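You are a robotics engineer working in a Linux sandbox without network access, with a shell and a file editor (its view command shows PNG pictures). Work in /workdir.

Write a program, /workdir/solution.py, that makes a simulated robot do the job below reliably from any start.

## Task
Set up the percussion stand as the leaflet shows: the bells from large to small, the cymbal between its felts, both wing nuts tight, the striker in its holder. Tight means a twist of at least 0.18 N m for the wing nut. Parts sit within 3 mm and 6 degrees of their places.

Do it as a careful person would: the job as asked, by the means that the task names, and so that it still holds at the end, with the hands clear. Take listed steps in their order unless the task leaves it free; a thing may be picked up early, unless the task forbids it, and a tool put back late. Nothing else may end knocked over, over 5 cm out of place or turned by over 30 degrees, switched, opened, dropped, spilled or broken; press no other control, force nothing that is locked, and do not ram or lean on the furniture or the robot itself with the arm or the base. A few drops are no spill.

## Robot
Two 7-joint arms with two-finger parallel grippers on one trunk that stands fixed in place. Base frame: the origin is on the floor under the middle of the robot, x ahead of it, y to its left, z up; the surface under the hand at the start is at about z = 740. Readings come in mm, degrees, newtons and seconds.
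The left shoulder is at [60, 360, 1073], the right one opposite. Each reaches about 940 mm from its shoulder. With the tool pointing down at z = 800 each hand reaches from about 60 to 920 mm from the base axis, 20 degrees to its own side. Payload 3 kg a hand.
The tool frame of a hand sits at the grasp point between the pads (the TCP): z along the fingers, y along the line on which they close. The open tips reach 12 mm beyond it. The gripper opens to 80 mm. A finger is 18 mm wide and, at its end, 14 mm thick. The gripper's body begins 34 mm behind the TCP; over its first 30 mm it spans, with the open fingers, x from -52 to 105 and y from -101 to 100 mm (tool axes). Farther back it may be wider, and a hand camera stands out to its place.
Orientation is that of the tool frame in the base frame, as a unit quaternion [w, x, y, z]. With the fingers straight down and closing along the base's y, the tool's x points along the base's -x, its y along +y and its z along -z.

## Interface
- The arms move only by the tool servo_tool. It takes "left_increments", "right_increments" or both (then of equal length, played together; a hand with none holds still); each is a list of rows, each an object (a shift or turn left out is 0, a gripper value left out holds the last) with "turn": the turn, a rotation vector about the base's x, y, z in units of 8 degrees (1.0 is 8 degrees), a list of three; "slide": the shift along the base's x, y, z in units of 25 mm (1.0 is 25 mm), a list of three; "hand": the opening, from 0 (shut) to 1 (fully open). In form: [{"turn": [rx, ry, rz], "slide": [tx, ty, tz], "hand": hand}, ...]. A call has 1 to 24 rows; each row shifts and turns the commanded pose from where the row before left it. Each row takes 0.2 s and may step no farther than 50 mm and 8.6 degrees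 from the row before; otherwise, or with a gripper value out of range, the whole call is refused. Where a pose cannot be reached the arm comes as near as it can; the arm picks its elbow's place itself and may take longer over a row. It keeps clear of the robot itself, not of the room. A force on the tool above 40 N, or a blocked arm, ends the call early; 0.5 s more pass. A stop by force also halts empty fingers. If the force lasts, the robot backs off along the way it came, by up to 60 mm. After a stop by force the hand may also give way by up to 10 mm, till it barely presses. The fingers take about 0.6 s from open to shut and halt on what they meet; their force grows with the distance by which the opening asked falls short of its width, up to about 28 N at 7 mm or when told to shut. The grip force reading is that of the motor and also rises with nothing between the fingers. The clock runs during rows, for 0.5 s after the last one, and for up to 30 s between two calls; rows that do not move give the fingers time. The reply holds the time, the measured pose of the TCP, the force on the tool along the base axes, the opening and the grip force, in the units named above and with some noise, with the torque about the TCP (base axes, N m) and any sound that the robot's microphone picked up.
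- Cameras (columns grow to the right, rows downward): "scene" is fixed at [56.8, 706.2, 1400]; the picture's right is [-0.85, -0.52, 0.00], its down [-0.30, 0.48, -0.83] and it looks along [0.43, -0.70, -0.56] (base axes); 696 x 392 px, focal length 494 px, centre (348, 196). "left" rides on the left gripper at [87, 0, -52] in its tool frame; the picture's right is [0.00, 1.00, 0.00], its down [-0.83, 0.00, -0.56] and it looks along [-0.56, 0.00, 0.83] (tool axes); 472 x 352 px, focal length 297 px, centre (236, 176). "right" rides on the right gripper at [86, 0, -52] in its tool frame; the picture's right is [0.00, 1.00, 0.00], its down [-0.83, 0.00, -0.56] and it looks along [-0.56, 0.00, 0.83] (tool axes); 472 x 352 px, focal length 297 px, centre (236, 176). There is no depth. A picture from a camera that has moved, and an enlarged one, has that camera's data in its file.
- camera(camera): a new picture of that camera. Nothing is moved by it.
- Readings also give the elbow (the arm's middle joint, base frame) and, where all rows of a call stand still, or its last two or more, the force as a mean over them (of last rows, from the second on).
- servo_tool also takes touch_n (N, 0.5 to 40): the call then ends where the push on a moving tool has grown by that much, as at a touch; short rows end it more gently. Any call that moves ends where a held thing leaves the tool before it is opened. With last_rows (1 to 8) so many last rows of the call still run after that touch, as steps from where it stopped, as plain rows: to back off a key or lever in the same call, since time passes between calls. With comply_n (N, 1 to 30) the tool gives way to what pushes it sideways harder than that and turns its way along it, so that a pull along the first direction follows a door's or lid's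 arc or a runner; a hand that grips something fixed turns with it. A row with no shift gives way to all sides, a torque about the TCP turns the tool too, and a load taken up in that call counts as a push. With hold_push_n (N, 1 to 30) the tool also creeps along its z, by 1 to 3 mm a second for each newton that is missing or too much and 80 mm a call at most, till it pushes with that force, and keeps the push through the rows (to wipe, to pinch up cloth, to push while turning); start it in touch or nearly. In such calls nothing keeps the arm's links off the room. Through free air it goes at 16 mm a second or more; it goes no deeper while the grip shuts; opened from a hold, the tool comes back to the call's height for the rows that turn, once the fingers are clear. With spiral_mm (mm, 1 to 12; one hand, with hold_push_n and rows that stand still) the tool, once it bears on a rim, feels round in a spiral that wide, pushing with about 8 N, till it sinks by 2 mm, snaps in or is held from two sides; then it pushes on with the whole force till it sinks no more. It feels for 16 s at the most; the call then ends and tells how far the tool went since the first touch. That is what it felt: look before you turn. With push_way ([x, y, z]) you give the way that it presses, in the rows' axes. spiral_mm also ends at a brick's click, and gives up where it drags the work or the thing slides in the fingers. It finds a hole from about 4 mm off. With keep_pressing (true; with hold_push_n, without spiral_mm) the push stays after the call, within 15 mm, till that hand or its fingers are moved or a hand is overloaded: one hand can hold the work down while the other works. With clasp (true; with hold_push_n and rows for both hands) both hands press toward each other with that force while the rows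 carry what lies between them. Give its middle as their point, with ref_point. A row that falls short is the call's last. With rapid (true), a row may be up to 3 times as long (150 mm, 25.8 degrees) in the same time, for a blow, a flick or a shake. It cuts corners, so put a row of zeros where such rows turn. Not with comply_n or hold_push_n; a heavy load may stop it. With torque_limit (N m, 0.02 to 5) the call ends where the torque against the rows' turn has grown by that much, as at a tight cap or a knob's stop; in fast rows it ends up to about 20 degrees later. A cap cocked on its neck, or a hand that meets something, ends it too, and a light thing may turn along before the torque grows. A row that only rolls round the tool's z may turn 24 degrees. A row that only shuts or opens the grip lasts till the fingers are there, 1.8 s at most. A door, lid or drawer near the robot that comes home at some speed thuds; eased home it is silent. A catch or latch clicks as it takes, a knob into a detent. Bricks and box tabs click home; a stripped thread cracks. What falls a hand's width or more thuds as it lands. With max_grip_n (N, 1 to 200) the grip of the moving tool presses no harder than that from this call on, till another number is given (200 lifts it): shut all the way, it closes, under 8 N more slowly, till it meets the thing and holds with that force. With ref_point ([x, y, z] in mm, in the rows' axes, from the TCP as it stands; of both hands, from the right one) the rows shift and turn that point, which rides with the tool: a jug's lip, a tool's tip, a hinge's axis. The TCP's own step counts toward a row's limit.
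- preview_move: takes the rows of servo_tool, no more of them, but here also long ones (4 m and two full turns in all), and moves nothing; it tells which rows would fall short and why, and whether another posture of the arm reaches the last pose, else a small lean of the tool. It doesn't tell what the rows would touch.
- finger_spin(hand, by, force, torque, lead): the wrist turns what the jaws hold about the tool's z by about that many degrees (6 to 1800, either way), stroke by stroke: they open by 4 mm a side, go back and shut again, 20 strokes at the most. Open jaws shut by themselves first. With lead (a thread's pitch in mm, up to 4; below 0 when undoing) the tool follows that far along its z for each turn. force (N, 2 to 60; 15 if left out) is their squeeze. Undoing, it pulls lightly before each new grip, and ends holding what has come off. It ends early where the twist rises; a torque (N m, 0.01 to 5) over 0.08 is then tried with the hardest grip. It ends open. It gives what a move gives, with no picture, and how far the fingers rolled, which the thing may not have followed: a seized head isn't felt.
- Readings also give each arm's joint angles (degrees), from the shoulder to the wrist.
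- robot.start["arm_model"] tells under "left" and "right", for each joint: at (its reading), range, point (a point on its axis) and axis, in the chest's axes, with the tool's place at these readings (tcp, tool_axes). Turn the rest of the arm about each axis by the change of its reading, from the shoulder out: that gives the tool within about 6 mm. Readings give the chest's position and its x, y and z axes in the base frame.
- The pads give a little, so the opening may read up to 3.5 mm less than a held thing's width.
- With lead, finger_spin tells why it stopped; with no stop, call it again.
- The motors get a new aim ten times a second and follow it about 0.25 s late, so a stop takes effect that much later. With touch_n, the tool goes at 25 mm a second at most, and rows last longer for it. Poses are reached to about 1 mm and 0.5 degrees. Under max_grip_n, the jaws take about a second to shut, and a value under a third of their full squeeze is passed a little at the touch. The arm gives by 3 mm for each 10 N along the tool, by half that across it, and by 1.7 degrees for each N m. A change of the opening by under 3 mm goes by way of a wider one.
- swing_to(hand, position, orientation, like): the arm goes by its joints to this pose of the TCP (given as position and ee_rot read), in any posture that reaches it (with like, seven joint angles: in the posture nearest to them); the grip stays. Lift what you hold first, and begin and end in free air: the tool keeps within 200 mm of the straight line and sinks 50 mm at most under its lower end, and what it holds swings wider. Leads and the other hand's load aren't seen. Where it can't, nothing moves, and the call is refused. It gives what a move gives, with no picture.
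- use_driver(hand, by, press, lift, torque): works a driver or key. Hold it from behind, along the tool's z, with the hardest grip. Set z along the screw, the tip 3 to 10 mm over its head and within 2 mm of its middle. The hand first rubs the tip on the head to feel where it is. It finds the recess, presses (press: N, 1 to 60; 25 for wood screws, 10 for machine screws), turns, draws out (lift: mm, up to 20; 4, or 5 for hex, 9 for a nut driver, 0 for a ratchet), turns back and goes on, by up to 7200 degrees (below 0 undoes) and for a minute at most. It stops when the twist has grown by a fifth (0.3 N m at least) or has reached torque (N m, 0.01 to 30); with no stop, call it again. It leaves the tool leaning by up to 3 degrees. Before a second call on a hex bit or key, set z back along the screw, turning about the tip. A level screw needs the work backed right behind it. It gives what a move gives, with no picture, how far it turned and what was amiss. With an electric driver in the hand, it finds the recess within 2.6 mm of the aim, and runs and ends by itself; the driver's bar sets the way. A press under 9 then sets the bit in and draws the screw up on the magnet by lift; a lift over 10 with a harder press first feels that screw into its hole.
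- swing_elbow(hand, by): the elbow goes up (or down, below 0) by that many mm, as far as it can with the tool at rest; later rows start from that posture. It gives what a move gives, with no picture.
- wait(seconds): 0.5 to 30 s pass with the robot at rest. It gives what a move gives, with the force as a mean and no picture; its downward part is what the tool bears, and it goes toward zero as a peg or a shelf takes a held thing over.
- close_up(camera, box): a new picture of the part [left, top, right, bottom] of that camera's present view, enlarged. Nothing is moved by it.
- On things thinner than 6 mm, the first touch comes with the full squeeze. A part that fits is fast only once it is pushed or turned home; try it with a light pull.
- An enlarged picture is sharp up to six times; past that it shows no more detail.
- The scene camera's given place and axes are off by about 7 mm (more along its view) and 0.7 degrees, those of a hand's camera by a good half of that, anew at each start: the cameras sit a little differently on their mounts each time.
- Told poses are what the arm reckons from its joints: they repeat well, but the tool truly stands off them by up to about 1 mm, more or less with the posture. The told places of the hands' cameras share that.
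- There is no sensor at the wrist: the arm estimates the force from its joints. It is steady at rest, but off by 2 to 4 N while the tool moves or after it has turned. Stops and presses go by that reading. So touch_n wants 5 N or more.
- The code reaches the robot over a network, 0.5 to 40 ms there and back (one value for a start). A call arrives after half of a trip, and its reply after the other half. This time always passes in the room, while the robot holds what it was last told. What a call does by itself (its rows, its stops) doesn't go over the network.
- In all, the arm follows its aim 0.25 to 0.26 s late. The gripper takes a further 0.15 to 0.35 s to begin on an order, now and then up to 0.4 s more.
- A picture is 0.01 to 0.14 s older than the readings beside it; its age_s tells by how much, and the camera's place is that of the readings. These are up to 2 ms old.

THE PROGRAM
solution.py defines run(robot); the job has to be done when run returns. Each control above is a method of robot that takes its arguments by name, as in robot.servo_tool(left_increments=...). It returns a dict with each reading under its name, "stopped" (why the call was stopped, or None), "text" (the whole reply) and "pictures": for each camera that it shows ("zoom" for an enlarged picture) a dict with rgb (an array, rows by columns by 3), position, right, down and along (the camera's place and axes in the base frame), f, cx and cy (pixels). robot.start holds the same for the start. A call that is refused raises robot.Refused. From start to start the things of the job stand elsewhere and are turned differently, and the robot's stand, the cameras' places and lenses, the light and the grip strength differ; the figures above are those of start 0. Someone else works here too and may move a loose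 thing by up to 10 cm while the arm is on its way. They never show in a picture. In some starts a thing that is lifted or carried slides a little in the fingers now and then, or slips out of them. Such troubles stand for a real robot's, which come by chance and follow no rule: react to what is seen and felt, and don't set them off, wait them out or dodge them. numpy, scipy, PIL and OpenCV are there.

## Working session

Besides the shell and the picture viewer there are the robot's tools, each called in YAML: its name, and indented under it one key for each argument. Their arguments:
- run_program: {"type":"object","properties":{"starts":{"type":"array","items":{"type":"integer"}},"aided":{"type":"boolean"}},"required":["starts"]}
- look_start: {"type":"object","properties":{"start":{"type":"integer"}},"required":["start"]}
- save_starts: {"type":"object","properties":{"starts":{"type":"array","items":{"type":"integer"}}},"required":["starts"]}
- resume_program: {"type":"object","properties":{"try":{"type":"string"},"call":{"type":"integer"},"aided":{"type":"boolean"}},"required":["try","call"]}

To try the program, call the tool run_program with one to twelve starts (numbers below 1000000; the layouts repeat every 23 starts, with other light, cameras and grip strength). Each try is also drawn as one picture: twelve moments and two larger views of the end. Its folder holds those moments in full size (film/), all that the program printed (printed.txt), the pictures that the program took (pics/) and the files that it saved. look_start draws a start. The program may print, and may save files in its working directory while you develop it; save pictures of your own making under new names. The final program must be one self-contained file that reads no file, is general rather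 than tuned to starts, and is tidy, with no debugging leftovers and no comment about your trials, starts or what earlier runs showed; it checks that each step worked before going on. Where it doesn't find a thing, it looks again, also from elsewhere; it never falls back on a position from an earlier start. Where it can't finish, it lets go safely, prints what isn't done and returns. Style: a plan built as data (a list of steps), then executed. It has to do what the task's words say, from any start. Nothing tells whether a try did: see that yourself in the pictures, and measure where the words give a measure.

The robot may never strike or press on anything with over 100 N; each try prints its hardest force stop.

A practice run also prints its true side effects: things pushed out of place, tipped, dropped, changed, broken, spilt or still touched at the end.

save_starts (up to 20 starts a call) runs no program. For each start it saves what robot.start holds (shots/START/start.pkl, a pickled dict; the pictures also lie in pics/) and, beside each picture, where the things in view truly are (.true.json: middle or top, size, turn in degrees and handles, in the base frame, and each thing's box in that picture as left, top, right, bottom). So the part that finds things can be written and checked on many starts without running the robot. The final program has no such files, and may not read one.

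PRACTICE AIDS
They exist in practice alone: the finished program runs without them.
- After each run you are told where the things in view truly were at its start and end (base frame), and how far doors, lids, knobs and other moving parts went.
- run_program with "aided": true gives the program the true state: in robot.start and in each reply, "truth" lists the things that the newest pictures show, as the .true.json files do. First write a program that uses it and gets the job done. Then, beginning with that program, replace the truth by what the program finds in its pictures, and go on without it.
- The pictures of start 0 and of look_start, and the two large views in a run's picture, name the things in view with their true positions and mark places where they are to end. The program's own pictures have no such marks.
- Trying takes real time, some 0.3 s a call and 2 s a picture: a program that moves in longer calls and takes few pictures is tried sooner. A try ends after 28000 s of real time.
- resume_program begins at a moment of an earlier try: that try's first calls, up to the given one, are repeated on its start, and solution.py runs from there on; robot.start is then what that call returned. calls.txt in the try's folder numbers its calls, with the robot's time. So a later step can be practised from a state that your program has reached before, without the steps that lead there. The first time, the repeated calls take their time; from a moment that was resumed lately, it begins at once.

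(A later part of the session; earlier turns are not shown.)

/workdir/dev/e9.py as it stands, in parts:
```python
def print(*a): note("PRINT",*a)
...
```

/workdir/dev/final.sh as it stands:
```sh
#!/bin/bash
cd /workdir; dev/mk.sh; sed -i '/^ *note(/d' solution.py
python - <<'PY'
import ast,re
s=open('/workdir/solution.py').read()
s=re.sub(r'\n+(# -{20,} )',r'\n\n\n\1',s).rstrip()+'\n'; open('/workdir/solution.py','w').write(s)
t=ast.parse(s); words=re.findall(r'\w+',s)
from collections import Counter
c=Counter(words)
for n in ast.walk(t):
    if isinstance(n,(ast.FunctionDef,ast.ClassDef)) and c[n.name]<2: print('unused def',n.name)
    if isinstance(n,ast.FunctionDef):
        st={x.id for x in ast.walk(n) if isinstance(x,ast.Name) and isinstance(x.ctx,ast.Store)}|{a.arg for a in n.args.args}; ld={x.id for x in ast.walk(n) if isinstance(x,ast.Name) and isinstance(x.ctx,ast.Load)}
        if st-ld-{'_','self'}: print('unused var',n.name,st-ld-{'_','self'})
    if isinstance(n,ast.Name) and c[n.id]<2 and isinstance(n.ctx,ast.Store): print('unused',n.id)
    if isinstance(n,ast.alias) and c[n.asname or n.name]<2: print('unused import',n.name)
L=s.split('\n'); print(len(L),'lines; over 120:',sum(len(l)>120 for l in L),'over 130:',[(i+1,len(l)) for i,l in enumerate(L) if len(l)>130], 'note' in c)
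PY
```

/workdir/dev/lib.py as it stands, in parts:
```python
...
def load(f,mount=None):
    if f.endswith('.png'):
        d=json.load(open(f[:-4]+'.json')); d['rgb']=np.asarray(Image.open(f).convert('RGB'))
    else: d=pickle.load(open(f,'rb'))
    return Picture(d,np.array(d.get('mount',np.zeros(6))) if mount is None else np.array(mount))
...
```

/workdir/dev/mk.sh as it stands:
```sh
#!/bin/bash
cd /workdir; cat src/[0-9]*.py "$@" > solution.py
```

```bash
cd /workdir; dev/final.sh; cp solution.py final_v4.py; for s in 11004 7020 6083; do echo == $s; grep -n "SETBACK\|PRINT" runs/034_start$s/log.txt | cut -c1-200; grep "cpu" runs/034_start$s/log.txt | sed -n '1p;$p'; done; grep -n "above 40\|40 N\|overload" runs/034_start7020/log.txt | cut -c1-500
```

```text
unused def __matmul__
unused def __str__
1727 lines; over 120: 0 over 130: [] True
== 11004
1297:# 925 PRINT The stand is set up.
# 168 cpu 144.30 18:20:05
# 885 cpu 208.38 18:59:03
== 7020
856:# 623 PRINT Setback: the seat washer is no longer where it was.
857:# 623 SETBACK the seat washer is no longer where it was
1296:# 947 PRINT The stand is set up.
# 138 cpu 100.10 18:17:59
# 907 cpu 153.23 19:04:02
== 6083
356:# 251 PRINT Setback: a move ended early (stopped in row 5 (left hand): the held thing left the tool; the commanded pose is now the measured one).
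357:# 251 SETBACK a move ended early (stopped in row 5 (left hand): the held thing left the tool; the commanded pose is now the measured one)
419:# 297 PRINT Setback: the spacer is no longer where it was.
420:# 297 SETBACK the spacer is no longer where it was
1253:# 898 PRINT The stand is set up.
# 152 cpu 125.92 18:19:11
# 861 cpu 224.12 18:58:15
532:364 servo_tool {'right_increments': 10, 'touch_n': 8} t=444.6 p=[370.6, 234.9, 761.0] o=59.0 g=0.0 F=[-1.3, -0.7, 0.0] T=[0.01, -0.08, 0.02] J=[82, 50, -21, 95, 26, 40, -12] ['stops so far: 1, the hardest at 40 N', 'stopped in row 10 (right hand): the force on the tool passed its limit at 40 N (the readings are from after the stop); the commanded pose is now the measured one']
533:365 servo_tool {'right_increments': 1, 'touch_n': 8} t=445.4 p=[371.4, 236.1, 761.1] o=59.0 g=0.1 F=[-1.7, -0.4, -1.1] T=[0.03, -0.25, -0.08] J=[82, 50, -21, 94, 26, 40, -12] ['stops so far: 1, the hardest at 40 N']
534:366 servo_tool {'right_increments': 1} t=446.5 p=[371.2, 236.2, 761.1] o=41.5 g=22.5 F=[-2.1, -0.7, -1.8] T=[0.09, -0.31, -0.08] J=[81, 50, -21, 94, 26, 40, -12] ['stops so far: 1, the hardest at 40 N']
535:367 servo_tool {'right_increments': 5} t=448.0 p=[371.0, 236.3, 801.4] o=41.5 g=21.9 F=[-0.9, -0.8, -1.8] T=[0.2, -0.25, -0.01] J=[82, 45, -22, 96, 24, 43, -11] ['stops so far: 1, the hardest at 40 N']
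540:371 servo_tool {'right_increments': 14} t=451.5 p=[542.1, 45.8, 941.6] o=41.5 g=21.8 F=[-1.0, 0.0, -1.8] T=[0.01, -0.31, 0.14] J=[76, 29, -40, 106, 23, 53, 10] ['stops so far: 1, the hardest at 40 N']
541:372 wait {'seconds': 0.5} ['stops so far: 1, the hardest at 40 N']
547:376 servo_tool {'right_increments': 7} t=454.7 p=[542.1, 45.0, 893.2] o=41.5 g=21.6 F=[0.2, -1.3, -2.5] T=[0.21, -0.06, 0.32] J=[75, 33, -39, 107, 27, 49, 7] ['stops so far: 1, the hardest at 40 N']
548:377 servo_tool {'right_increments': 2} t=455.7 p=[542.1, 46.2, 887.6] o=41.5 g=22.4 F=[0.2, -1.2, -1.0] T=[0.32, 0.05, 0.37] J=[75, 34, -38, 107, 27, 49, 7] ['stops so far: 1, the hardest at 40 N']
550:378 servo_tool {'right_increments': 1} t=456.4 p=[542.1, 46.2, 887.8] o=41.5 g=22.2 F=[-0.2, -1.4, -1.1] T=[0.35, 0.0, 0.39] J=[75, 34, -38, 107, 27, 49, 7] ['stops so far: 1, the hardest at 40 N']
552:379 servo_tool {'right_increments': 1} t=457.1 p=[542.3, 45.5, 888.6] o=41.5 g=21.8 F=[-0.3, -0.7, -2.1] T=[0.2, -0.07, 0.37] J=[75, 34, -38, 107, 27, 49, 7] ['stops so far: 1, the hardest at 40 N']
554:380 servo_tool {'right_increments': 11, 'touch_n': 7} t=459.5 p=[542.1, 45.5, 868.0] o=41.5 g=22.2 F=[-0.1, 1.5, 2.0] T=[-0.26, 0.01, -0.09] J=[74, 36, -37, 107, 29, 47, 6] ['stops so far: 1, the hardest at 40 N', "stopped in row 9 (right hand): the force on the tool changed by as much as was asked; the commanded pose now lies on the row's line, as far along as the tool got"]
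556:381 servo_tool {'right_increments': 4, 'touch_n': 7} t=460.6 p=[542.0, 45.6, 867.5] o=41.4 g=21.8 F=[-1.0, -0.3, -0.8] T=[0.04, -0.13, -0.07] J=[74, 36, -36, 107, 29, 47, 6] ['stops so far: 1, the hardest at 40 N', "stopped in row 3 (right hand): the force on the tool changed by as much as was asked; the commanded pose now lies on the row's line, as far along as the tool got"]
558:382 servo_tool {'right_increments': 5} t=462.1 p=[540.7, 45.3, 865.7] o=41.4 g=22.1 F=[0.6, -0.7, -0.8] T=[0.23, -0.2, -0.12] J=[74, 36, -36, 107, 29, 46, 6] ['stops so far: 1, the hardest at 40 N']
560:383 servo_tool {'right_increments': 4} t=463.4 p=[541.6, 45.6, 864.4] o=41.2 g=22.1 F=[-0.6, -2.3, -3.0] T=[0.2, -0.05, -0.11] J=[73, 36, -36, 107, 29, 46, 6] ['stops so far: 1, the hardest at 40 N']
561:384 servo_tool {'right_increments': 3, 'touch_n': 7} t=464.5 p=[542.8, 45.9, 858.9] o=40.7 g=22.1 F=[0.6, 2.3, 0.2] T=[-0.22, 0.0, 0.07] J=[73, 37, -36, 107, 29, 46, 6] ['stops so far: 1, the hardest at 40 N']
563:385 servo_tool {'right_increments': 1} t=465.6 p=[542.7, 45.9, 859.0] o=52.7 g=0.0 F=[0.7, 2.5, 0.8] T=[-0.24, 0.04, 0.08] J=[73, 37, -36, 107, 29, 46, 6] ['stops so far: 1, the hardest at 40 N']
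564:386 servo_tool {'right_increments': 2} t=466.6 p=[542.3, 45.4, 922.1] o=52.7 g=0.0 F=[1.4, 2.3, 0.0] T=[-0.34, -0.09, 0.09] J=[75, 30, -39, 107, 24, 51, 9] ['stops so far: 1, the hardest at 40 N']
565:387 servo_tool {'right_increments': 5} t=468.5 p=[490.3, 50.2, 922.5] o=79.8 g=0.0 F=[-0.4, 0.8, -0.6] T=[-0.08, -0.1, 0.38] J=[96, 25, -51, 124, 17, 31, 35] ['stops so far: 1, the hardest at 40 N']
566:388 wait {'seconds': 0.5} ['stops so far: 1, the hardest at 40 N']
573:392 servo_tool {'right_increments': 11} t=473.8 p=[457.5, -346.2, 925.3] o=31.7 g=0.1 F=[-1.2, 0.1, -1.5] T=[0.02, -0.18, 0.2] J=[69, -28, -71, 153, -40, 44, 31] ['stops so far: 1, the hardest at 40 N']
574:393 wait {'seconds': 0.5} ['stops so far: 1, the hardest at 40 N']
577:395 servo_tool {'right_increments': 9} t=477.5 p=[409.6, -550.4, 1102.9] o=31.7 g=0.0 F=[1.2, -0.3, -0.1] T=[-0.12, -0.17, 0.39] J=[36, -50, -52, 139, -38, 79, 29] ['stops so far: 1, the hardest at 40 N']
578:396 swing_to {'hand': 'right', 'position': [409.9, -549.9, 1103.0], 'like': [28.495638618244982, -27, 0, 140, 0, 65, 8], 'orientation': [0.0, 0.21643961393810288, 0.9762960071199334, 0.0]} t=479.2 p=[409.7, -549.4, 1102.7] o=31.7 g=0.1 F=[1.8, 2.1, -0.7] T=[-0.15, 0.02, 0.38] J=[1, -31, -26, 141, -14, 67, 9] ['stops so far: 1, the hardest at 40 N']
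580:398 servo_tool {'right_increments': 11} t=482.0 p=[482.2, -351.5, 806.9] o=31.7 g=0.1 F=[0.0, 2.1, 0.4] T=[-0.19, -0.01, 0.23] J=[17, 13, -14, 151, 12, 15, -7] ['stops so far: 1, the hardest at 40 N']
584:400 servo_tool {'right_increments': 10, 'touch_n': 8} t=484.6 p=[482.6, -351.0, 761.9] o=31.7 g=0.0 F=[-0.3, -1.7, 2.2] T=[0.08, -0.18, 0.03] J=[12, 22, -7, 148, 18, 9, -11] ['stops so far: 1, the hardest at 40 N']
585:401 servo_tool {'right_increments': 1} t=485.7 p=[482.7, -351.0, 761.8] o=15.3 g=21.9 F=[0.4, -1.5, 1.5] T=[0.07, -0.11, 0.0] J=[12, 22, -7, 148, 18, 9, -11] ['stops so far: 1, the hardest at 40 N']
586:402 servo_tool {'right_increments': 4} t=487.0 p=[482.5, -351.2, 801.2] o=15.3 g=22.0 F=[1.7, -2.5, -2.1] T=[0.3, 0.18, -0.11] J=[17, 14, -13, 150, 13, 14, -8] ['stops so far: 1, the hardest at 40 N']
590:405 servo_tool {'right_increments': 20} t=491.7 p=[541.2, 45.4, 934.5] o=15.3 g=22.3 F=[0.0, -2.7, 1.6] T=[0.37, -0.17, -0.17] J=[42, 22, -2, 108, 1, 48, 24] ['stops so far: 1, the hardest at 40 N']
591:406 wait {'seconds': 0.5} ['stops so far: 1, the hardest at 40 N']
596:409 servo_tool {'right_increments': 3} t=494.1 p=[541.9, 45.5, 918.7] o=15.3 g=22.0 F=[1.4, -1.9, 3.1] T=[0.16, -0.05, -0.06] J=[42, 24, -2, 108, 1, 46, 24] ['stops so far: 1, the hardest at 40 N']
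597:410 servo_tool {'right_increments': 3} t=495.2 p=[541.9, 45.6, 912.4] o=15.3 g=21.9 F=[2.2, -1.4, 1.7] T=[0.07, 0.01, -0.02] J=[42, 24, -2, 109, 1, 46, 24] ['stops so far: 1, the hardest at 40 N']
599:411 servo_tool {'right_increments': 13, 'touch_n': 7} t=498.3 p=[542.0, 45.2, 875.5] o=15.3 g=22.1 F=[-3.4, 0.8, -1.6] T=[-0.06, -0.37, 0.09] J=[41, 28, -1, 109, 1, 42, 24] ['stops so far: 1, the hardest at 40 N']
601:412 servo_tool {'right_increments': 1} t=499.7 p=[542.0, 45.2, 875.6] o=26.3 g=0.1 F=[-3.7, 1.3, -1.5] T=[-0.13, -0.41, 0.08] J=[41, 28, -1, 109, 1, 42, 24] ['stops so far: 1, the hardest at 40 N']
602:413 servo_tool {'right_increments': 2} t=500.7 p=[541.9, 45.2, 922.8] o=26.3 g=0.1 F=[-1.5, 0.2, -2.4] T=[0.0, -0.03, -0.18] J=[41, 23, -1, 108, 0, 47, 24] ['stops so far: 1, the hardest at 40 N']
603:414 servo_tool {'right_increments': 5} t=503.0 p=[497.0, 49.8, 936.7] o=80.0 g=0.0 F=[-2.0, 0.4, -4.0] T=[-0.01, -0.08, 0.06] J=[52, 15, -8, 123, -14, 32, 55] ['stops so far: 1, the hardest at 40 N']
604:415 wait {'seconds': 0.5} ['stops so far: 1, the hardest at 40 N']
611:419 servo_tool {'right_increments': 5} t=506.8 p=[440.0, 158.4, 924.9] o=54.0 g=0.0 F=[0.5, 1.3, -1.8] T=[-0.13, 0.32, 0.13] J=[52, 25, 1, 105, 0, 49, 48] ['stops so far: 1, the hardest at 40 N']
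612:420 wait {'seconds': 0.5} ['stops so far: 1, the hardest at 40 N']
616:423 servo_tool {'right_increments': 5} t=509.7 p=[461.6, 155.0, 808.2] o=54.0 g=0.0 F=[-2.7, 0.4, -3.3] T=[0.02, 0.04, -0.09] J=[52, 39, 0, 102, 0, 38, 46] ['stops so far: 1, the hardest at 40 N']
621:425 servo_tool {'right_increments': 1} t=510.5 p=[462.2, 155.8, 806.2] o=54.0 g=0.1 F=[-2.2, 0.4, -3.0] T=[0.0, 0.13, -0.15] J=[52, 39, 0, 102, 0, 37, 46] ['stops so far: 1, the hardest at 40 N']
622:426 servo_tool {'right_increments': 10, 'touch_n': 8} t=513.0 p=[462.1, 156.2, 760.9] o=54.0 g=0.0 F=[1.5, -1.1, 4.4] T=[0.31, -0.06, 0.2] J=[52, 44, 0, 100, 0, 34, 46] ['stops so far: 1, the hardest at 40 N']
623:427 servo_tool {'right_increments': 1} t=514.1 p=[462.1, 156.1, 760.9] o=37.3 g=22.1 F=[2.2, -0.7, 3.7] T=[0.27, 0.0, 0.17] J=[52, 44, 0, 100, 0, 34, 46] ['stops so far: 1, the hardest at 40 N']
624:428 servo_tool {'right_increments': 4} t=515.5 p=[462.0, 155.6, 801.2] o=37.3 g=22.0 F=[0.4, 0.4, 0.6] T=[-0.16, -0.05, -0.01] J=[52, 39, 0, 102, 0, 37, 46] ['stops so far: 1, the hardest at 40 N']
629:432 servo_tool {'right_increments': 10} t=518.2 p=[542.6, 46.1, 937.0] o=37.3 g=21.9 F=[0.3, 0.0, 2.3] T=[0.0, -0.1, 0.09] J=[41, 22, -1, 107, 0, 49, 25] ['stops so far: 1, the hardest at 40 N']
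630:433 wait {'seconds': 0.5} ['stops so far: 1, the hardest at 40 N']
636:437 servo_tool {'right_increments': 7} t=521.4 p=[542.0, 46.0, 890.9] o=37.3 g=21.9 F=[-0.8, -0.4, 0.8] T=[-0.05, -0.14, 0.17] J=[41, 27, -1, 109, 0, 44, 25] ['stops so far: 1, the hardest at 40 N']
637:438 servo_tool {'right_increments': 2} t=522.3 p=[543.2, 45.1, 888.4] o=37.3 g=22.3 F=[0.9, -0.9, 0.5] T=[-0.04, 0.06, 0.19] J=[41, 27, -1, 109, 0, 43, 24] ['stops so far: 1, the hardest at 40 N']
639:439 servo_tool {'right_increments': 1} t=523.0 p=[542.9, 46.0, 888.1] o=37.3 g=21.4 F=[1.4, -0.8, -0.6] T=[0.0, 0.13, 0.19] J=[41, 27, -1, 109, 0, 43, 24] ['stops so far: 1, the hardest at 40 N']
641:440 servo_tool {'right_increments': 6, 'touch_n': 7} t=524.1 p=[543.1, 45.9, 885.4] o=37.3 g=22.1 F=[-0.8, -0.5, 1.0] T=[0.01, -0.08, 0.13] J=[41, 27, -1, 109, 0, 43, 24] ['stops so far: 1, the hardest at 40 N', "stopped in row 3 (right hand): the force on the tool changed by as much as was asked; the commanded pose now lies on the row's line, as far along as the tool got"]
643:441 servo_tool {'right_increments': 5, 'touch_n': 7} t=525.1 p=[542.8, 45.9, 885.2] o=37.3 g=22.0 F=[-1.4, 1.7, -1.2] T=[-0.07, -0.2, -0.27] J=[41, 27, -1, 109, 0, 43, 24] ['stops so far: 1, the hardest at 40 N', "stopped in row 3 (right hand): the force on the tool changed by as much as was asked; the commanded pose now lies on the row's line, as far along as the tool got"]
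645:442 servo_tool {'right_increments': 5} t=526.7 p=[542.6, 46.4, 881.2] o=37.3 g=21.9 F=[0.0, 0.1, -0.5] T=[0.0, -0.08, -0.24] J=[41, 27, -1, 109, 0, 42, 24] ['stops so far: 1, the hardest at 40 N']
647:443 servo_tool {'right_increments': 4, 'touch_n': 7} t=528.0 p=[542.3, 46.1, 870.9] o=37.3 g=21.8 F=[-0.9, -1.6, 0.5] T=[0.16, -0.04, 0.02] J=[41, 29, -1, 109, 0, 41, 24] ['stops so far: 1, the hardest at 40 N']
649:444 servo_tool {'right_increments': 1} t=529.4 p=[542.2, 46.1, 870.9] o=48.3 g=0.1 F=[-0.8, -1.6, 0.7] T=[0.14, -0.02, -0.01] J=[41, 28, -1, 109, 0, 41, 24] ['stops so far: 1, the hardest at 40 N']
650:445 servo_tool {'right_increments': 2} t=530.3 p=[542.8, 45.8, 921.5] o=48.3 g=0.1 F=[-1.4, 0.4, -0.9] T=[-0.05, -0.23, 0.03] J=[40, 24, 0, 108, 0, 47, 24] ['stops so far: 1, the hardest at 40 N']
651:446 servo_tool {'right_increments': 5} t=532.2 p=[498.1, 50.6, 938.5] o=80.0 g=0.1 F=[-1.4, 0.5, -1.3] T=[0.01, -0.05, 0.1] J=[51, 15, -7, 123, -14, 32, 56] ['stops so far: 1, the hardest at 40 N']
652:447 wait {'seconds': 0.5} ['stops so far: 1, the hardest at 40 N']
659:451 servo_tool {'right_increments': 10} t=536.8 p=[427.6, -117.7, 920.5] o=33.2 g=0.0 F=[-0.2, -0.5, 2.4] T=[0.32, -0.11, -0.24] J=[37, -3, -4, 148, 0, 35, -25] ['stops so far: 1, the hardest at 40 N']
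660:452 wait {'seconds': 0.5} ['stops so far: 1, the hardest at 40 N']
664:455 servo_tool {'right_increments': 5} t=540.1 p=[442.7, -103.1, 809.3] o=33.2 g=0.1 F=[-1.5, -1.1, 1.8] T=[0.38, -0.17, -0.29] J=[36, 16, -2, 144, 2, 19, -26] ['stops so far: 1, the hardest at 40 N']
668:457 servo_tool {'right_increments': 10, 'touch_n': 8} t=543.1 p=[443.2, -103.5, 763.5] o=33.2 g=0.0 F=[0.4, 2.4, 1.1] T=[-0.44, 0.18, 0.0] J=[37, 24, -2, 142, 4, 12, -28] ['stops so far: 1, the hardest at 40 N']
669:458 servo_tool {'right_increments': 1} t=544.3 p=[443.3, -103.7, 763.2] o=16.3 g=21.7 F=[1.4, 2.4, 1.8] T=[-0.45, 0.26, 0.01] J=[37, 24, -2, 142, 4, 12, -28] ['stops so far: 1, the hardest at 40 N']
670:459 servo_tool {'right_increments': 5} t=545.8 p=[443.1, -103.1, 803.8] o=16.3 g=21.7 F=[-1.1, 0.6, -0.4] T=[-0.16, 0.05, -0.06] J=[38, 17, -3, 144, 3, 18, -27] ['stops so far: 1, the hardest at 40 N']
674:462 servo_tool {'right_increments': 11} t=548.7 p=[543.7, 46.1, 926.7] o=16.3 g=21.9 F=[-0.5, 1.3, -1.1] T=[-0.31, 0.2, 0.41] J=[44, 23, -4, 108, 2, 48, 23] ['stops so far: 1, the hardest at 40 N']
675:463 wait {'seconds': 0.5} ['stops so far: 1, the hardest at 40 N']
680:466 servo_tool {'right_increments': 3} t=551.2 p=[543.1, 46.3, 910.8] o=16.3 g=22.2 F=[0.1, -0.5, -0.9] T=[-0.06, 0.16, 0.45] J=[46, 25, -6, 108, 3, 46, 22] ['stops so far: 1, the hardest at 40 N']
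681:467 servo_tool {'right_increments': 2} t=552.1 p=[541.7, 45.4, 905.3] o=16.3 g=22.0 F=[0.1, 1.3, 0.3] T=[-0.26, 0.11, 0.56] J=[46, 25, -6, 109, 3, 45, 22] ['stops so far: 1, the hardest at 40 N']
683:468 servo_tool {'right_increments': 1} t=552.8 p=[541.8, 45.4, 905.4] o=16.3 g=22.7 F=[0.6, 0.7, -0.1] T=[-0.2, 0.18, 0.54] J=[46, 25, -6, 109, 3, 45, 22] ['stops so far: 1, the hardest at 40 N']
685:469 servo_tool {'right_increments': 4, 'touch_n': 7} t=554.1 p=[541.5, 45.4, 896.6] o=16.3 g=22.4 F=[-1.4, 1.7, 1.2] T=[0.04, 0.15, -0.04] J=[45, 26, -6, 109, 3, 44, 22] ['stops so far: 1, the hardest at 40 N']
687:470 servo_tool {'right_increments': 3, 'torque_limit': 0.7} t=555.3 p=[541.6, 45.1, 896.6] o=16.3 g=22.1 F=[-6.4, -2.8, 4.8] T=[-0.22, -0.08, 0.0] J=[48, 26, -9, 109, 5, 44, 41] ['stops so far: 1, the hardest at 40 N']
688:471 servo_tool {'right_increments': 1} t=556.8 p=[541.5, 45.0, 896.5] o=50.3 g=0.1 F=[-0.7, 0.7, 1.0] T=[-0.23, -0.13, 0.0] J=[48, 26, -9, 109, 5, 44, 41] ['stops so far: 1, the hardest at 40 N']
689:472 servo_tool {'right_increments': 23} t=561.9 p=[542.3, 46.4, 894.4] o=50.3 g=0.1 F=[-1.4, 1.5, 5.6] T=[-0.15, -0.39, -0.9] J=[19, 28, 21, 109, -13, 45, -126] ['stops so far: 1, the hardest at 40 N']
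< truncated lines 94-398 >
... N']
1181:858 servo_tool {'left_increments': 23} t=1238.3 p=[542.4, -79.8, 853.0] o=50.3 g=0.1 F=[-1.3, 0.7, -1.3] T=[-0.15, -0.18, 0.0] J=[29, 35, 14, 103, -12, 43, 52] ['stops so far: 1, the hardest at 40 N']
1182:859 servo_tool {'left_increments': 1} t=1240.4 p=[542.7, -79.2, 852.3] o=16.3 g=21.9 F=[-1.6, 1.6, -0.4] T=[-0.36, -0.15, -0.02] J=[29, 35, 14, 103, -12, 43, 52] ['stops so far: 1, the hardest at 40 N']
1183:860 servo_tool {'left_increments': 23, 'torque_limit': 0.7} t=1246.3 p=[542.2, -79.1, 851.8] o=15.7 g=21.9 F=[-2.7, -5.6, 5.9] T=[0.46, 0.06, 0.29] J=[2, 45, 45, 101, -40, 51, -111] ['stops so far: 1, the hardest at 40 N']
1184:861 servo_tool {'left_increments': 1} t=1247.8 p=[542.0, -79.1, 851.4] o=50.7 g=0.0 F=[1.2, -5.4, 2.8] T=[0.46, 0.14, 0.28] J=[2, 45, 45, 101, -41, 51, -111] ['stops so far: 1, the hardest at 40 N']
1185:862 servo_tool {'left_increments': 23} t=1252.9 p=[542.5, -79.1, 850.4] o=50.7 g=0.1 F=[1.3, -1.9, 1.1] T=[0.26, 0.16, -0.02] J=[29, 35, 13, 103, -11, 42, 52] ['stops so far: 1, the hardest at 40 N']
1187:863 servo_tool {'left_increments': 1} t=1253.7 p=[542.6, -79.3, 853.2] o=50.7 g=0.0 F=[0.5, -2.1, -0.1] T=[0.31, 0.04, 0.0] J=[29, 35, 13, 103, -11, 43, 52] ['stops so far: 1, the hardest at 40 N']
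1188:864 servo_tool {'left_increments': 1} t=1255.0 p=[541.7, -79.2, 853.5] o=15.7 g=21.8 F=[0.1, -0.3, 2.2] T=[0.21, 0.15, -0.04] J=[29, 34, 13, 103, -11, 43, 52] ['stops so far: 1, the hardest at 40 N']
1189:865 servo_tool {'left_increments': 23, 'torque_limit': 0.7} t=1261.8 p=[541.8, -79.1, 853.1] o=15.7 g=22.0 F=[1.5, -3.2, 1.6] T=[0.12, 0.08, 0.31] J=[3, 44, 43, 101, -38, 50, -102] ['stops so far: 1, the hardest at 40 N', 'stopped in row 23 (left hand): the torque grew by the amount asked; the commanded pose is now the measured one']
1190:866 wait {'seconds': 0.5} ['stops so far: 1, the hardest at 40 N']
1191:867 servo_tool {'left_increments': 1} t=1263.9 p=[541.8, -79.1, 853.1] o=50.7 g=0.0 F=[0.6, -2.6, 1.9] T=[0.09, 0.1, 0.26] J=[3, 44, 43, 101, -38, 50, -102] ['stops so far: 1, the hardest at 40 N']
1192:868 wait {'seconds': 0.5} ['stops so far: 1, the hardest at 40 N']
1193:869 servo_tool {'left_increments': 1} t=1266.4 p=[541.8, -79.1, 853.1] o=15.7 g=21.9 F=[0.7, -3.1, 1.5] T=[0.13, 0.09, 0.28] J=[3, 44, 43, 101, -38, 50, -102] ['stops so far: 1, the hardest at 40 N']
1194:870 servo_tool {'left_increments': 2, 'torque_limit': 0.7} t=1267.4 p=[541.5, -79.1, 853.1] o=16.1 g=22.3 F=[0.3, -0.8, 1.3] T=[-0.06, -0.11, 0.13] J=[2, 45, 45, 101, -40, 50, -110] ['stops so far: 1, the hardest at 40 N']
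1195:871 servo_tool {'left_increments': 1} t=1268.5 p=[541.5, -79.1, 853.1] o=50.0 g=0.0 F=[0.1, -0.8, 0.8] T=[0.0, -0.12, 0.0] J=[2, 45, 45, 101, -40, 50, -111] ['stops so far: 1, the hardest at 40 N']
1196:872 servo_tool {'left_increments': 23} t=1273.6 p=[542.1, -79.1, 852.5] o=50.0 g=0.1 F=[-2.1, 3.6, -2.4] T=[-0.26, -0.27, -0.15] J=[29, 34, 13, 103, -11, 42, 52] ['stops so far: 1, the hardest at 40 N']
1198:873 servo_tool {'left_increments': 1} t=1274.3 p=[541.9, -79.0, 854.0] o=50.0 g=0.1 F=[-1.4, 3.0, -1.8] T=[-0.2, -0.2, -0.14] J=[29, 34, 13, 103, -11, 42, 52] ['stops so far: 1, the hardest at 40 N']
1199:874 servo_tool {'left_increments': 1} t=1275.9 p=[541.8, -78.8, 854.0] o=16.1 g=21.8 F=[-1.9, 4.6, -1.8] T=[-0.23, -0.26, -0.01] J=[29, 34, 13, 103, -11, 42, 52] ['stops so far: 1, the hardest at 40 N']
1200:875 servo_tool {'left_increments': 23, 'torque_limit': 0.7} t=1279.2 p=[541.5, -79.0, 853.9] o=16.1 g=22.6 F=[1.1, -0.7, 1.5] T=[0.14, 0.13, 0.22] J=[19, 36, 25, 103, -21, 44, -5] ['stops so far: 1, the hardest at 40 N', 'stopped in row 9 (left hand): the torque grew by the amount asked; the commanded pose is now the measured one']
1201:876 wait {'seconds': 0.5} ['stops so far: 1, the hardest at 40 N']
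1202:877 servo_tool {'left_increments': 1} t=1281.4 p=[541.5, -79.0, 853.9] o=50.0 g=0.2 F=[1.3, -0.8, 1.6] T=[0.11, 0.11, 0.16] J=[19, 36, 25, 103, -21, 44, -5] ['stops so far: 1, the hardest at 40 N']
1203:878 wait {'seconds': 0.5} ['stops so far: 1, the hardest at 40 N']
1204:879 servo_tool {'left_increments': 1} t=1284.0 p=[541.5, -79.0, 853.9] o=15.9 g=22.2 F=[1.2, -1.3, 1.4] T=[0.14, 0.08, 0.24] J=[19, 36, 25, 103, -21, 44, -5] ['stops so far: 1, the hardest at 40 N']
1205:880 servo_tool {'left_increments': 15, 'torque_limit': 0.7} t=1286.1 p=[541.4, -78.8, 853.9] o=16.1 g=22.1 F=[-0.7, -2.7, 1.2] T=[0.13, 0.03, 0.01] J=[15, 38, 29, 103, -25, 45, -28] ['stops so far: 1, the hardest at 40 N', 'stopped in row 4 (left hand): the torque grew by the amount asked; the commanded pose is now the measured one']
1206:881 wait {'seconds': 0.5} ['stops so far: 1, the hardest at 40 N']
1207:882 servo_tool {'left_increments': 1} t=1288.3 p=[541.5, -78.8, 853.9] o=50.0 g=0.1 F=[0.3, -2.8, 0.7] T=[0.18, 0.1, -0.1] J=[15, 38, 29, 103, -25, 45, -29] ['stops so far: 1, the hardest at 40 N']
1208:883 wait {'seconds': 0.5} ['stops so far: 1, the hardest at 40 N']
1209:884 servo_tool {'left_increments': 1} t=1290.4 p=[541.4, -78.8, 853.9] o=16.1 g=21.4 F=[0.7, -2.2, 1.4] T=[0.19, 0.16, 0.01] J=[15, 38, 29, 103, -25, 45, -28] ['stops so far: 1, the hardest at 40 N']
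1210:885 servo_tool {'left_increments': 12, 'torque_limit': 0.8} t=1291.4 p=[541.5, -78.6, 853.8] o=15.7 g=21.7 F=[-2.0, 2.0, 0.0] T=[-0.08, -0.19, 0.18] J=[14, 38, 30, 103, -26, 45, -35] ['stops so far: 1, the hardest at 40 N', 'stopped in row 3 (left hand): the torque grew by the amount asked; the commanded pose is now the measured one']
1211:886 wait {'seconds': 0.5} ['stops so far: 1, the hardest at 40 N']
1212:887 servo_tool {'left_increments': 1} t=1293.5 p=[541.3, -79.2, 854.4] o=50.6 g=0.1 F=[-2.0, 1.6, -0.5] T=[-0.14, -0.17, 0.07] J=[14, 38, 30, 102, -26, 45, -35] ['stops so far: 1, the hardest at 40 N']
1213:888 wait {'seconds': 0.5} ['stops so far: 1, the hardest at 40 N']
1214:889 servo_tool {'left_increments': 1} t=1295.7 p=[541.5, -79.1, 854.3] o=15.6 g=21.8 F=[-1.0, 0.8, 0.2] T=[-0.12, -0.14, 0.1] J=[14, 38, 30, 102, -26, 45, -35] ['stops so far: 1, the hardest at 40 N']
1215:890 servo_tool {'left_increments': 11, 'torque_limit': 0.9} t=1296.7 p=[541.4, -79.2, 854.3] o=15.8 g=22.0 F=[-1.2, -0.2, -0.2] T=[-0.04, -0.07, 0.17] J=[13, 38, 31, 102, -27, 46, -42] ['stops so far: 1, the hardest at 40 N', 'stopped in row 3 (left hand): the torque grew by the amount asked; the commanded pose is now the measured one']
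1216:891 wait {'seconds': 0.5} ['stops so far: 1, the hardest at 40 N']
1217:892 servo_tool {'left_increments': 1} t=1298.9 p=[541.4, -79.2, 854.4] o=50.7 g=0.1 F=[0.1, 1.0, -0.2] T=[-0.08, -0.05, 0.09] J=[13, 38, 31, 102, -27, 46, -42] ['stops so far: 1, the hardest at 40 N']
1218:893 wait {'seconds': 0.5} ['stops so far: 1, the hardest at 40 N']
1219:894 servo_tool {'left_increments': 1} t=1301.2 p=[541.4, -79.2, 854.3] o=15.7 g=21.4 F=[0.1, 0.2, -0.1] T=[0.0, -0.04, 0.12] J=[13, 38, 31, 102, -27, 46, -42] ['stops so far: 1, the hardest at 40 N']
1220:895 servo_tool {'left_increments': 10, 'torque_limit': 1.0} t=1302.3 p=[541.4, -79.1, 854.3] o=16.5 g=22.1 F=[-1.1, -0.6, 0.2] T=[0.04, -0.03, 0.4] J=[12, 39, 33, 102, -28, 46, -51] ['stops so far: 1, the hardest at 40 N', 'stopped in row 3 (left hand): the torque grew by the amount asked; the commanded pose is now the measured one']
1221:896 wait {'seconds': 0.5} ['stops so far: 1, the hardest at 40 N']
1222:897 servo_tool {'left_increments': 1} t=1304.4 p=[541.5, -79.0, 854.3] o=50.5 g=0.0 F=[0.0, -1.7, 0.4] T=[0.14, 0.02, 0.01] J=[12, 39, 33, 102, -28, 46, -51] ['stops so far: 1, the hardest at 40 N']
1223:898 wait {'seconds': 0.5} ['stops so far: 1, the hardest at 40 N']
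1224:899 servo_tool {'left_increments': 1} t=1307.1 p=[541.4, -79.1, 854.4] o=16.4 g=21.4 F=[-0.5, -1.6, 1.2] T=[0.09, 0.02, 0.23] J=[12, 39, 33, 102, -28, 46, -51] ['stops so far: 1, the hardest at 40 N']
1225:900 servo_tool {'left_increments': 9, 'torque_limit': 1.1} t=1308.8 p=[541.4, -78.9, 854.3] o=18.7 g=21.5 F=[1.2, 1.0, -1.8] T=[-0.07, 0.13, 0.52] J=[9, 40, 36, 102, -31, 47, -69] ['stops so far: 1, the hardest at 40 N', 'stopped in row 4 (left hand): the torque grew by the amount asked; the commanded pose is now the measured one']
1226:901 wait {'seconds': 0.5} ['stops so far: 1, the hardest at 40 N']
1227:902 servo_tool {'left_increments': 1} t=1311.0 p=[541.4, -78.9, 854.3] o=50.0 g=0.1 F=[1.1, 0.6, -1.0] T=[-0.04, 0.18, 0.0] J=[9, 40, 36, 102, -31, 47, -69] ['stops so far: 1, the hardest at 40 N']
1228:903 wait {'seconds': 0.5} ['stops so far: 1, the hardest at 40 N']
1230:904 servo_tool {'left_increments': 2} t=1312.9 p=[541.1, -78.8, 934.0] o=50.0 g=0.0 F=[1.0, 0.5, -1.0] T=[0.05, 0.1, 0.03] J=[6, 33, 40, 102, -26, 54, -72] ['stops so far: 1, the hardest at 40 N']
1231:905 servo_tool {'left_increments': 19} t=1317.7 p=[463.0, -82.8, 935.6] o=80.0 g=0.1 F=[-0.1, 3.4, -3.4] T=[-0.46, -0.22, -0.39] J=[33, 15, 15, 122, -25, 35, 67] ['stops so far: 1, the hardest at 40 N']
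1232:906 wait {'seconds': 0.5} ['stops so far: 1, the hardest at 40 N']
1239:910 servo_tool {'left_increments': 9} t=1323.7 p=[616.5, 165.2, 938.1] o=28.6 g=0.1 F=[-0.1, 2.1, -1.9] T=[-0.22, -0.04, -0.25] J=[7, 16, 12, 117, -5, 45, 11] ['stops so far: 1, the hardest at 40 N']
1241:911 servo_tool {'left_increments': 1} t=1324.4 p=[616.6, 165.1, 938.2] o=28.6 g=0.0 F=[0.1, 2.1, -1.8] T=[-0.2, -0.04, -0.26] J=[7, 16, 12, 117, -4, 46, 12] ['stops so far: 1, the hardest at 40 N']
1242:912 wait {'seconds': 0.5} ['stops so far: 1, the hardest at 40 N']
1246:915 servo_tool {'left_increments': 3} t=1327.5 p=[613.9, 168.9, 914.7] o=28.6 g=0.1 F=[-0.3, 3.3, -1.0] T=[-0.32, 0.13, -0.27] J=[6, 18, 12, 120, -3, 40, 11] ['stops so far: 1, the hardest at 40 N']
1250:917 servo_tool {'left_increments': 10, 'touch_n': 8} t=1330.7 p=[615.1, 167.8, 869.5] o=28.6 g=0.1 F=[0.8, -0.2, 0.9] T=[0.04, -0.01, 0.17] J=[7, 23, 11, 120, -5, 35, 12] ['stops so far: 1, the hardest at 40 N']
1251:918 servo_tool {'left_increments': 1} t=1331.8 p=[615.1, 167.8, 869.5] o=12.5 g=21.6 F=[0.8, 0.1, 0.3] T=[0.01, 0.01, 0.15] J=[7, 23, 11, 120, -5, 35, 12] ['stops so far: 1, the hardest at 40 N']
1252:919 servo_tool {'left_increments': 5} t=1333.4 p=[614.5, 169.0, 910.1] o=12.5 g=21.7 F=[0.7, 1.2, -0.5] T=[-0.1, 0.03, -0.05] J=[6, 18, 12, 120, -4, 39, 11] ['stops so far: 1, the hardest at 40 N']
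1257:922 servo_tool {'left_increments': 13} t=1336.7 p=[541.7, 102.7, 932.4] o=12.5 g=22.2 F=[0.1, -1.9, 0.2] T=[0.11, -0.23, 0.09] J=[11, 11, 16, 127, -3, 42, 15] ['stops so far: 1, the hardest at 40 N']
1258:923 wait {'seconds': 0.5} ['stops so far: 1, the hardest at 40 N']
1264:926 servo_tool {'left_increments': 3} t=1339.0 p=[542.7, 102.9, 917.5] o=12.5 g=21.6 F=[-0.1, -0.6, 0.6] T=[-0.02, -0.22, 0.1] J=[11, 12, 16, 127, -4, 40, 16] ['stops so far: 1, the hardest at 40 N']
1265:927 servo_tool {'left_increments': 2} t=1339.9 p=[543.9, 103.0, 913.8] o=12.5 g=21.7 F=[-0.6, -1.5, 0.2] T=[-0.03, -0.26, 0.01] J=[11, 13, 16, 127, -4, 39, 16] ['stops so far: 1, the hardest at 40 N']
1267:928 servo_tool {'left_increments': 1} t=1340.7 p=[543.7, 104.1, 913.6] o=12.5 g=22.0 F=[-0.1, -1.7, -0.4] T=[0.0, -0.28, 0.05] J=[11, 13, 16, 127, -4, 39, 16] ['stops so far: 1, the hardest at 40 N']
1269:929 servo_tool {'left_increments': 1} t=1341.4 p=[543.6, 104.0, 912.3] o=12.5 g=22.5 F=[-0.2, -1.1, -0.2] T=[-0.07, -0.26, 0.06] J=[11, 13, 16, 127, -4, 39, 16] ['stops so far: 1, the hardest at 40 N']
1271:930 servo_tool {'left_increments': 10, 'touch_n': 7} t=1343.9 p=[543.6, 104.0, 884.6] o=12.5 g=22.2 F=[0.2, 0.5, 0.0] T=[0.04, -0.02, 0.08] J=[12, 16, 15, 127, -6, 36, 17] ['stops so far: 1, the hardest at 40 N']
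1273:931 servo_tool {'left_increments': 3} t=1345.0 p=[545.4, 103.9, 885.3] o=12.5 g=21.7 F=[0.4, 0.3, -0.2] T=[0.01, -0.09, 0.03] J=[11, 17, 15, 126, -5, 37, 16] ['stops so far: 1, the hardest at 40 N']
1274:932 servo_tool {'left_increments': 1} t=1345.8 p=[546.5, 103.4, 884.9] o=12.5 g=21.6 F=[0.3, 0.8, -0.3] T=[-0.03, 0.0, 0.0] J=[11, 17, 15, 126, -5, 37, 16] ['stops so far: 1, the hardest at 40 N']
1276:933 servo_tool {'left_increments': 1} t=1346.5 p=[546.6, 103.6, 885.0] o=12.5 g=22.2 F=[0.5, 1.3, -0.2] T=[-0.07, 0.03, 0.02] J=[11, 17, 15, 126, -5, 37, 16] ['stops so far: 1, the hardest at 40 N']
1278:934 servo_tool {'left_increments': 1} t=1347.2 p=[547.1, 103.7, 885.2] o=12.5 g=21.8 F=[-0.8, 0.6, 0.7] T=[0.02, 0.14, 0.03] J=[11, 17, 15, 126, -5, 38, 16] ['stops so far: 1, the hardest at 40 N']
1280:935 servo_tool {'left_increments': 2, 'touch_n': 7} t=1348.2 p=[547.3, 103.9, 881.3] o=12.5 g=22.1 F=[-0.3, -0.2, 0.1] T=[-0.03, 0.04, 0.01] J=[11, 17, 15, 126, -5, 37, 16] ['stops so far: 1, the hardest at 40 N']
1282:936 servo_tool {'left_increments': 1} t=1349.3 p=[547.3, 103.9, 881.2] o=23.5 g=0.0 F=[0.4, -0.5, 0.4] T=[0.03, 0.0, 0.02] J=[11, 17, 15, 126, -5, 37, 16] ['stops so far: 1, the hardest at 40 N']
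1283:937 servo_tool {'left_increments': 2} t=1350.2 p=[547.4, 104.2, 933.9] o=23.5 g=0.1 F=[0.5, -0.1, -2.0] T=[0.1, 0.16, -0.13] J=[10, 11, 16, 125, -2, 44, 14] ['stops so far: 1, the hardest at 40 N']
1284:938 servo_tool {'left_increments': 5} t=1352.5 p=[438.4, 99.3, 939.0] o=79.9 g=0.1 F=[-0.2, -1.0, -0.8] T=[0.06, 0.04, -0.12] J=[15, -6, 20, 151, -14, 23, 48] ['stops so far: 1, the hardest at 40 N']
1285:939 wait {'seconds': 0.5} ['stops so far: 1, the hardest at 40 N']
1288:941 servo_tool {'left_increments': 8} t=1356.0 p=[466.7, 171.7, 938.8] o=79.9 g=0.0 F=[-0.8, -0.5, -0.9] T=[0.02, -0.07, 0.07] J=[25, -8, 0, 154, 14, 20, -32] ['stops so far: 1, the hardest at 40 N']
1289:942 wait {'seconds': 0.5} ['stops so far: 1, the hardest at 40 N']
1292:944 servo_tool {'left_increments': 12} t=1360.3 p=[409.9, 549.3, 1103.0] o=79.9 g=0.1 F=[0.3, 1.2, -2.4] T=[-0.04, 0.09, -0.08] J=[-17, -28, -10, 141, -4, 66, 1] ['stops so far: 1, the hardest at 40 N']
1293:945 swing_to {'hand': 'left', 'position': [409.9, 550.1, 1103.0], 'like': [-28.495638618244982, -27, 0, 140, 0, 65, 8], 'orientation': [0.0, -0.21643961393810288, 0.9762960071199334, 0.0]} t=1361.1 p=[409.7, 549.3, 1103.1] o=79.9 g=0.1 F=[-0.2, 0.8, -1.6] T=[0.05, 0.06, -0.04] J=[-18, -28, -8, 141, -4, 66, 0] ['stops so far: 1, the hardest at 40 N']
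1294:946 servo_tool {'right_increments': 3} t=1362.2 p=[409.8, -550.1, 1103.2] o=80.0 g=0.0 F=[-1.3, -1.9, -2.0] T=[0.08, -0.27, 0.35] J=[1, -31, -26, 141, -14, 67, 9] ['stops so far: 1, the hardest at 40 N']
1295:947 swing_to {'hand': 'right', 'position': [409.9, -549.9, 1103.0], 'like': [28.495638618244982, -27, 0, 140, 0, 65, 8], 'orientation': [0.0, 0.21643961393810288, 0.9762960071199334, 0.0]} t=1362.9 p=[409.8, -550.1, 1103.3] o=80.0 g=0.0 F=[-1.4, -1.8, -1.9] T=[0.08, -0.28, 0.34] J=[1, -31, -26, 141, -14, 67, 9] ['stops so far: 1, the hardest at 40 N']
```

```bash
cd /workdir; sed -n '526,532p' runs/034_start7020/log.txt | cut -c1-170; for s in 11004 7020 6083; do echo == $s; grep "stand at\|inspect striker\| tight" runs/034_start$s/log.txt | cut -c1-170; done; sed -n '/STEP striker/,$p' runs/034_start6083/log.txt | grep -v "close_up\|preview\|wait" | sed 's/ T=.*//' | cut -c1-150 | sed -n 8,45p
```

```text
# 360 recheck 43 mm bell 0.85 [371.48 235.94 757.03] [-0.35  0.51 -0.27] [ 0. -0.  1.]
361 preview_move {'right_increments': 4} ['every row is in reach']
362 servo_tool {'right_increments': 5} t=441.8 p=[371.8, 235.3, 806.4] o=59.0 g=0.1 F=[0.2, 1.5, 2.8] T=[-0.19, 0.03, -0.17] J=[83, 45, -24, 96, 24, 43, -12] []
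363 close_up {'camera': 'right', 'box': [169, 141, 328, 260]}
# 363 recheck 43 mm bell 0.84 [370.89 236.4  757.68] [-0.59  0.46  0.66] [ 0. -0.  1.]
# 363 take 43 mm bell right [370.89 236.4  761.53] 60.00 0.00 59
364 servo_tool {'right_increments': 10, 'touch_n': 8} t=444.6 p=[370.6, 234.9, 761.0] o=59.0 g=0.0 F=[-1.3, -0.7, 0.0] T=[0.01, -0.08, 0.02] J=[82, 50, -21, 95, 26, 40, -
== 11004
# 76 stand at [688.   39.  748.5] -0.11 [ 1.27  0.06 -1.71] [0.56 0.11 0.  ] [0.56 0.52 0.  ]
# 592 tight 0.67 0.00 13
# 880 tight 0.49 0.00 23
# 918 inspect striker on the holder 0.64 [-0.06 -0.73  1.42] 0.02 0.64
# 921 inspect striker on the holder 0.60 [1.03 0.91 1.23] 0.27 0.95
== 7020
# 76 stand at [541.44  -9.95 748.33] 0.06 [ 0.12  0.37 -0.22] [0.54 0.63 0.  ] [0.54 1.41 0.  ]
# 606 tight 0.59 0.00 28
# 903 tight 0.51 0.00 19
# 940 inspect striker on the holder 0.68 [0.25 0.51 1.09] 0.44 0.83
# 943 inspect striker on the holder 0.61 [1.66 1.75 0.4 ] 1.02 1.18
== 6083
# 76 stand at [640.46  38.37 748.74] -0.07 [ 0.84  1.07 -1.43] [0.52 0.1  0.  ] [0.52 0.46 0.  ]
# 619 tight 0.80 0.00 17
# 856 tight 0.58 0.00 13
# 891 inspect striker on the holder 0.66 [-0.03 -1.64  1.95] 0.19 1.55
# 894 inspect striker on the holder 0.62 [0.73 0.4  1.76] 0.38 0.40
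870 servo_tool {'left_increments': 10, 'touch_n': 8} t=1312.9 p=[713.5, 215.5, 871.0] o=28.6 g=0.0 F=[0.9, 0.5, 0.0]
871 servo_tool {'left_increments': 1} t=1314.2 p=[713.5, 215.5, 870.9] o=12.3 g=26.4 F=[0.5, 0.1, -0.4]
872 servo_tool {'left_increments': 5} t=1315.7 p=[712.7, 216.8, 910.1] o=12.3 g=26.1 F=[0.2, -0.7, -0.1]
# 873 tip 0.76 [ 1.19 -0.88  0.  ]
# 873 held striker 0.76 [-0.33 -0.33 50.83] [-0.54 -0.33 -0.  ] [0.37 0.58] 12.30
875 servo_tool {'left_increments': 13} t=1319.0 p=[640.5, 150.4, 934.2] o=12.3 g=25.6 F=[1.7, -0.1, 0.0]
# 877 guide striker on the holder 0.78 [641.95 149.95 793.75] [ 0.93 -0.89  0.  ]
# 878 tip 0.77 [ 0.45 -0.04 -0.  ]
# 878 held striker 0.77 [-0.53 -0.3  50.83] [-0.19  0.03 -0.  ] [0.58 0.54] 12.30
879 servo_tool {'left_increments': 3} t=1321.3 p=[642.0, 149.9, 919.1] o=12.3 g=26.3 F=[0.3, 0.8, 0.2]
880 servo_tool {'left_increments': 2} t=1322.3 p=[641.9, 149.9, 915.2] o=12.3 g=26.2 F=[1.5, -0.1, 0.4]
# 880 settle [0.12 0.26 0.63]
881 servo_tool {'left_increments': 10, 'touch_n': 7} t=1324.8 p=[641.9, 149.6, 884.3] o=12.3 g=25.1 F=[1.8, 0.7, -1.8]
# 881 push [641.72 149.97 833.47] -1.27 [ 1.8  0.7 -1.8]
882 servo_tool {'left_increments': 3} t=1325.9 p=[643.5, 149.1, 884.4] o=12.3 g=26.3 F=[1.6, 0.8, -2.2]
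883 servo_tool {'left_increments': 1} t=1326.9 p=[645.0, 149.9, 885.1] o=12.3 g=26.2 F=[-1.2, 1.9, -2.8]
# 883 settle [-0.39  0.8   0.7 ]
884 servo_tool {'left_increments': 1} t=1327.6 p=[645.6, 149.6, 885.1] o=12.3 g=25.6 F=[-2.3, 2.1, -2.3]
# 884 settle [-0.23  0.8   0.71]
885 servo_tool {'left_increments': 1} t=1328.3 p=[645.3, 148.7, 884.0] o=12.3 g=25.8 F=[-0.9, 1.4, -0.9]
# 885 settle [-0.03  0.07 -0.4 ]
886 servo_tool {'left_increments': 1, 'touch_n': 7} t=1329.0 p=[646.0, 148.7, 882.9] o=12.3 g=26.5 F=[-0.8, 1.1, 0.3]
# 886 push [644.92 149.29 832.08] 0.34 [-0.8  1.1  0.3]
887 servo_tool {'left_increments': 1} t=1330.6 p=[646.0, 148.7, 883.0] o=23.5 g=0.1 F=[0.7, 0.1, 0.2]
888 servo_tool {'left_increments': 2} t=1331.5 p=[645.5, 148.7, 933.9] o=23.5 g=0.0 F=[-0.5, 0.2, -0.8]
889 servo_tool {'left_increments': 5} t=1334.6 p=[552.1, 150.6, 933.9] o=80.1 g=0.0 F=[0.9, -1.1, 1.5]
# 891 inspect striker on the holder 0.66 [-0.03 -1.64  1.95] 0.19 1.55
892 servo_tool {'left_increments': 8} t=1338.7 p=[577.9, 213.8, 933.7] o=80.1 g=0.0 F=[0.2, -0.6, 0.4]
# 894 inspect striker on the holder 0.62 [0.73 0.4  1.76] 0.38 0.40
895 servo_tool {'left_increments': 12} t=1343.0 p=[409.1, 549.8, 1102.5] o=80.1 g=0.0 F=[0.2, -0.7, 1.9]
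896 swing_to {'hand': 'left', 'position': [410.0, 550.0, 1102.9], 'like': [-28.495638618244982, -27, 0, 140, 0, 65, 8], 'orientation': [0.0, -0.216439
897 servo_tool {'right_increments': 3} t=1345.1 p=[409.8, -550.0, 1102.9] o=80.1 g=0.0 F=[1.2, -1.8, -2.1]
898 swing_to {'hand': 'right', 'position': [410.0, -550.0, 1102.9], 'like': [28.495638618244982, -27, 0, 140, 0, 65, 8], 'orientation': [0.0, 0.216439
# 898 PRINT The stand is set up.
```

```bash
cd /workdir; python - <<'E'
import pickle,glob
for r in sorted(glob.glob('runs/0[23]*')):
    fs=sorted(glob.glob(r+'/[0-9]*.pkl'))
    if not fs: continue
    d=pickle.load(open(fs[-1],'rb'))
    T=d.get('truth') or []
    if isinstance(T,dict): T=T.get('things',[])
    s=[t for t in T if 'strik' in t['name']]
    n=[t['centre'] for t in T if t['name']=='wing nut']
    if s and s[0].get('centre',[0,0,0])[2]>825: print(r,fs[-1][-8:],{k:v for k,v in s[0].items() if k in('centre','tilt','yaw','size')},n)
print([t for t in T if 'strik' in t['name']], {t['name'] for t in T})
E
```

```text
runs/026_start12 1301.pkl {'centre': [588.0, 151.0, 830.0], 'size': [13.0, 13.0, 135.0], 'yaw': 115.0, 'tilt': 2} []
runs/026_start13 1135.pkl {'centre': [639.0, 304.0, 830.0], 'size': [13.0, 13.0, 135.0], 'yaw': 95.0, 'tilt': 2} []
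runs/026_start6 1536.pkl {'centre': [594.0, 252.0, 882.0], 'size': [13.0, 13.0, 135.0], 'yaw': -94.0, 'tilt': 1} []
runs/026_start8 3309.pkl {'centre': [740.0, 100.0, 830.0], 'size': [13.0, 13.0, 135.0], 'yaw': -43.0, 'tilt': 1} []
runs/034_start11004 0921.pkl {'centre': [692.0, 150.0, 830.0], 'size': [13.0, 13.0, 135.0], 'yaw': 80.0, 'tilt': 2} []
runs/034_start6083 0894.pkl {'centre': [644.0, 150.0, 830.0], 'size': [13.0, 13.0, 135.0], 'yaw': 80.0, 'tilt': 3} []
runs/034_start7020 0943.pkl {'centre': [544.0, 104.0, 830.0], 'size': [13.0, 13.0, 135.0], 'yaw': 84.0, 'tilt': 2} []
[{'name': 'bell striker', 'centre': [544.0, 104.0, 830.0], 'size': [13.0, 13.0, 135.0], 'yaw': 84.0, 'tilt': 2, 'foot_top_z': [763.0, 898.0]}] {'cymbal felt', 'seat washer', 'cup bell', 'bell striker', 'bell spacer', 'cymbal sleeve', 'china cymbal'}
```

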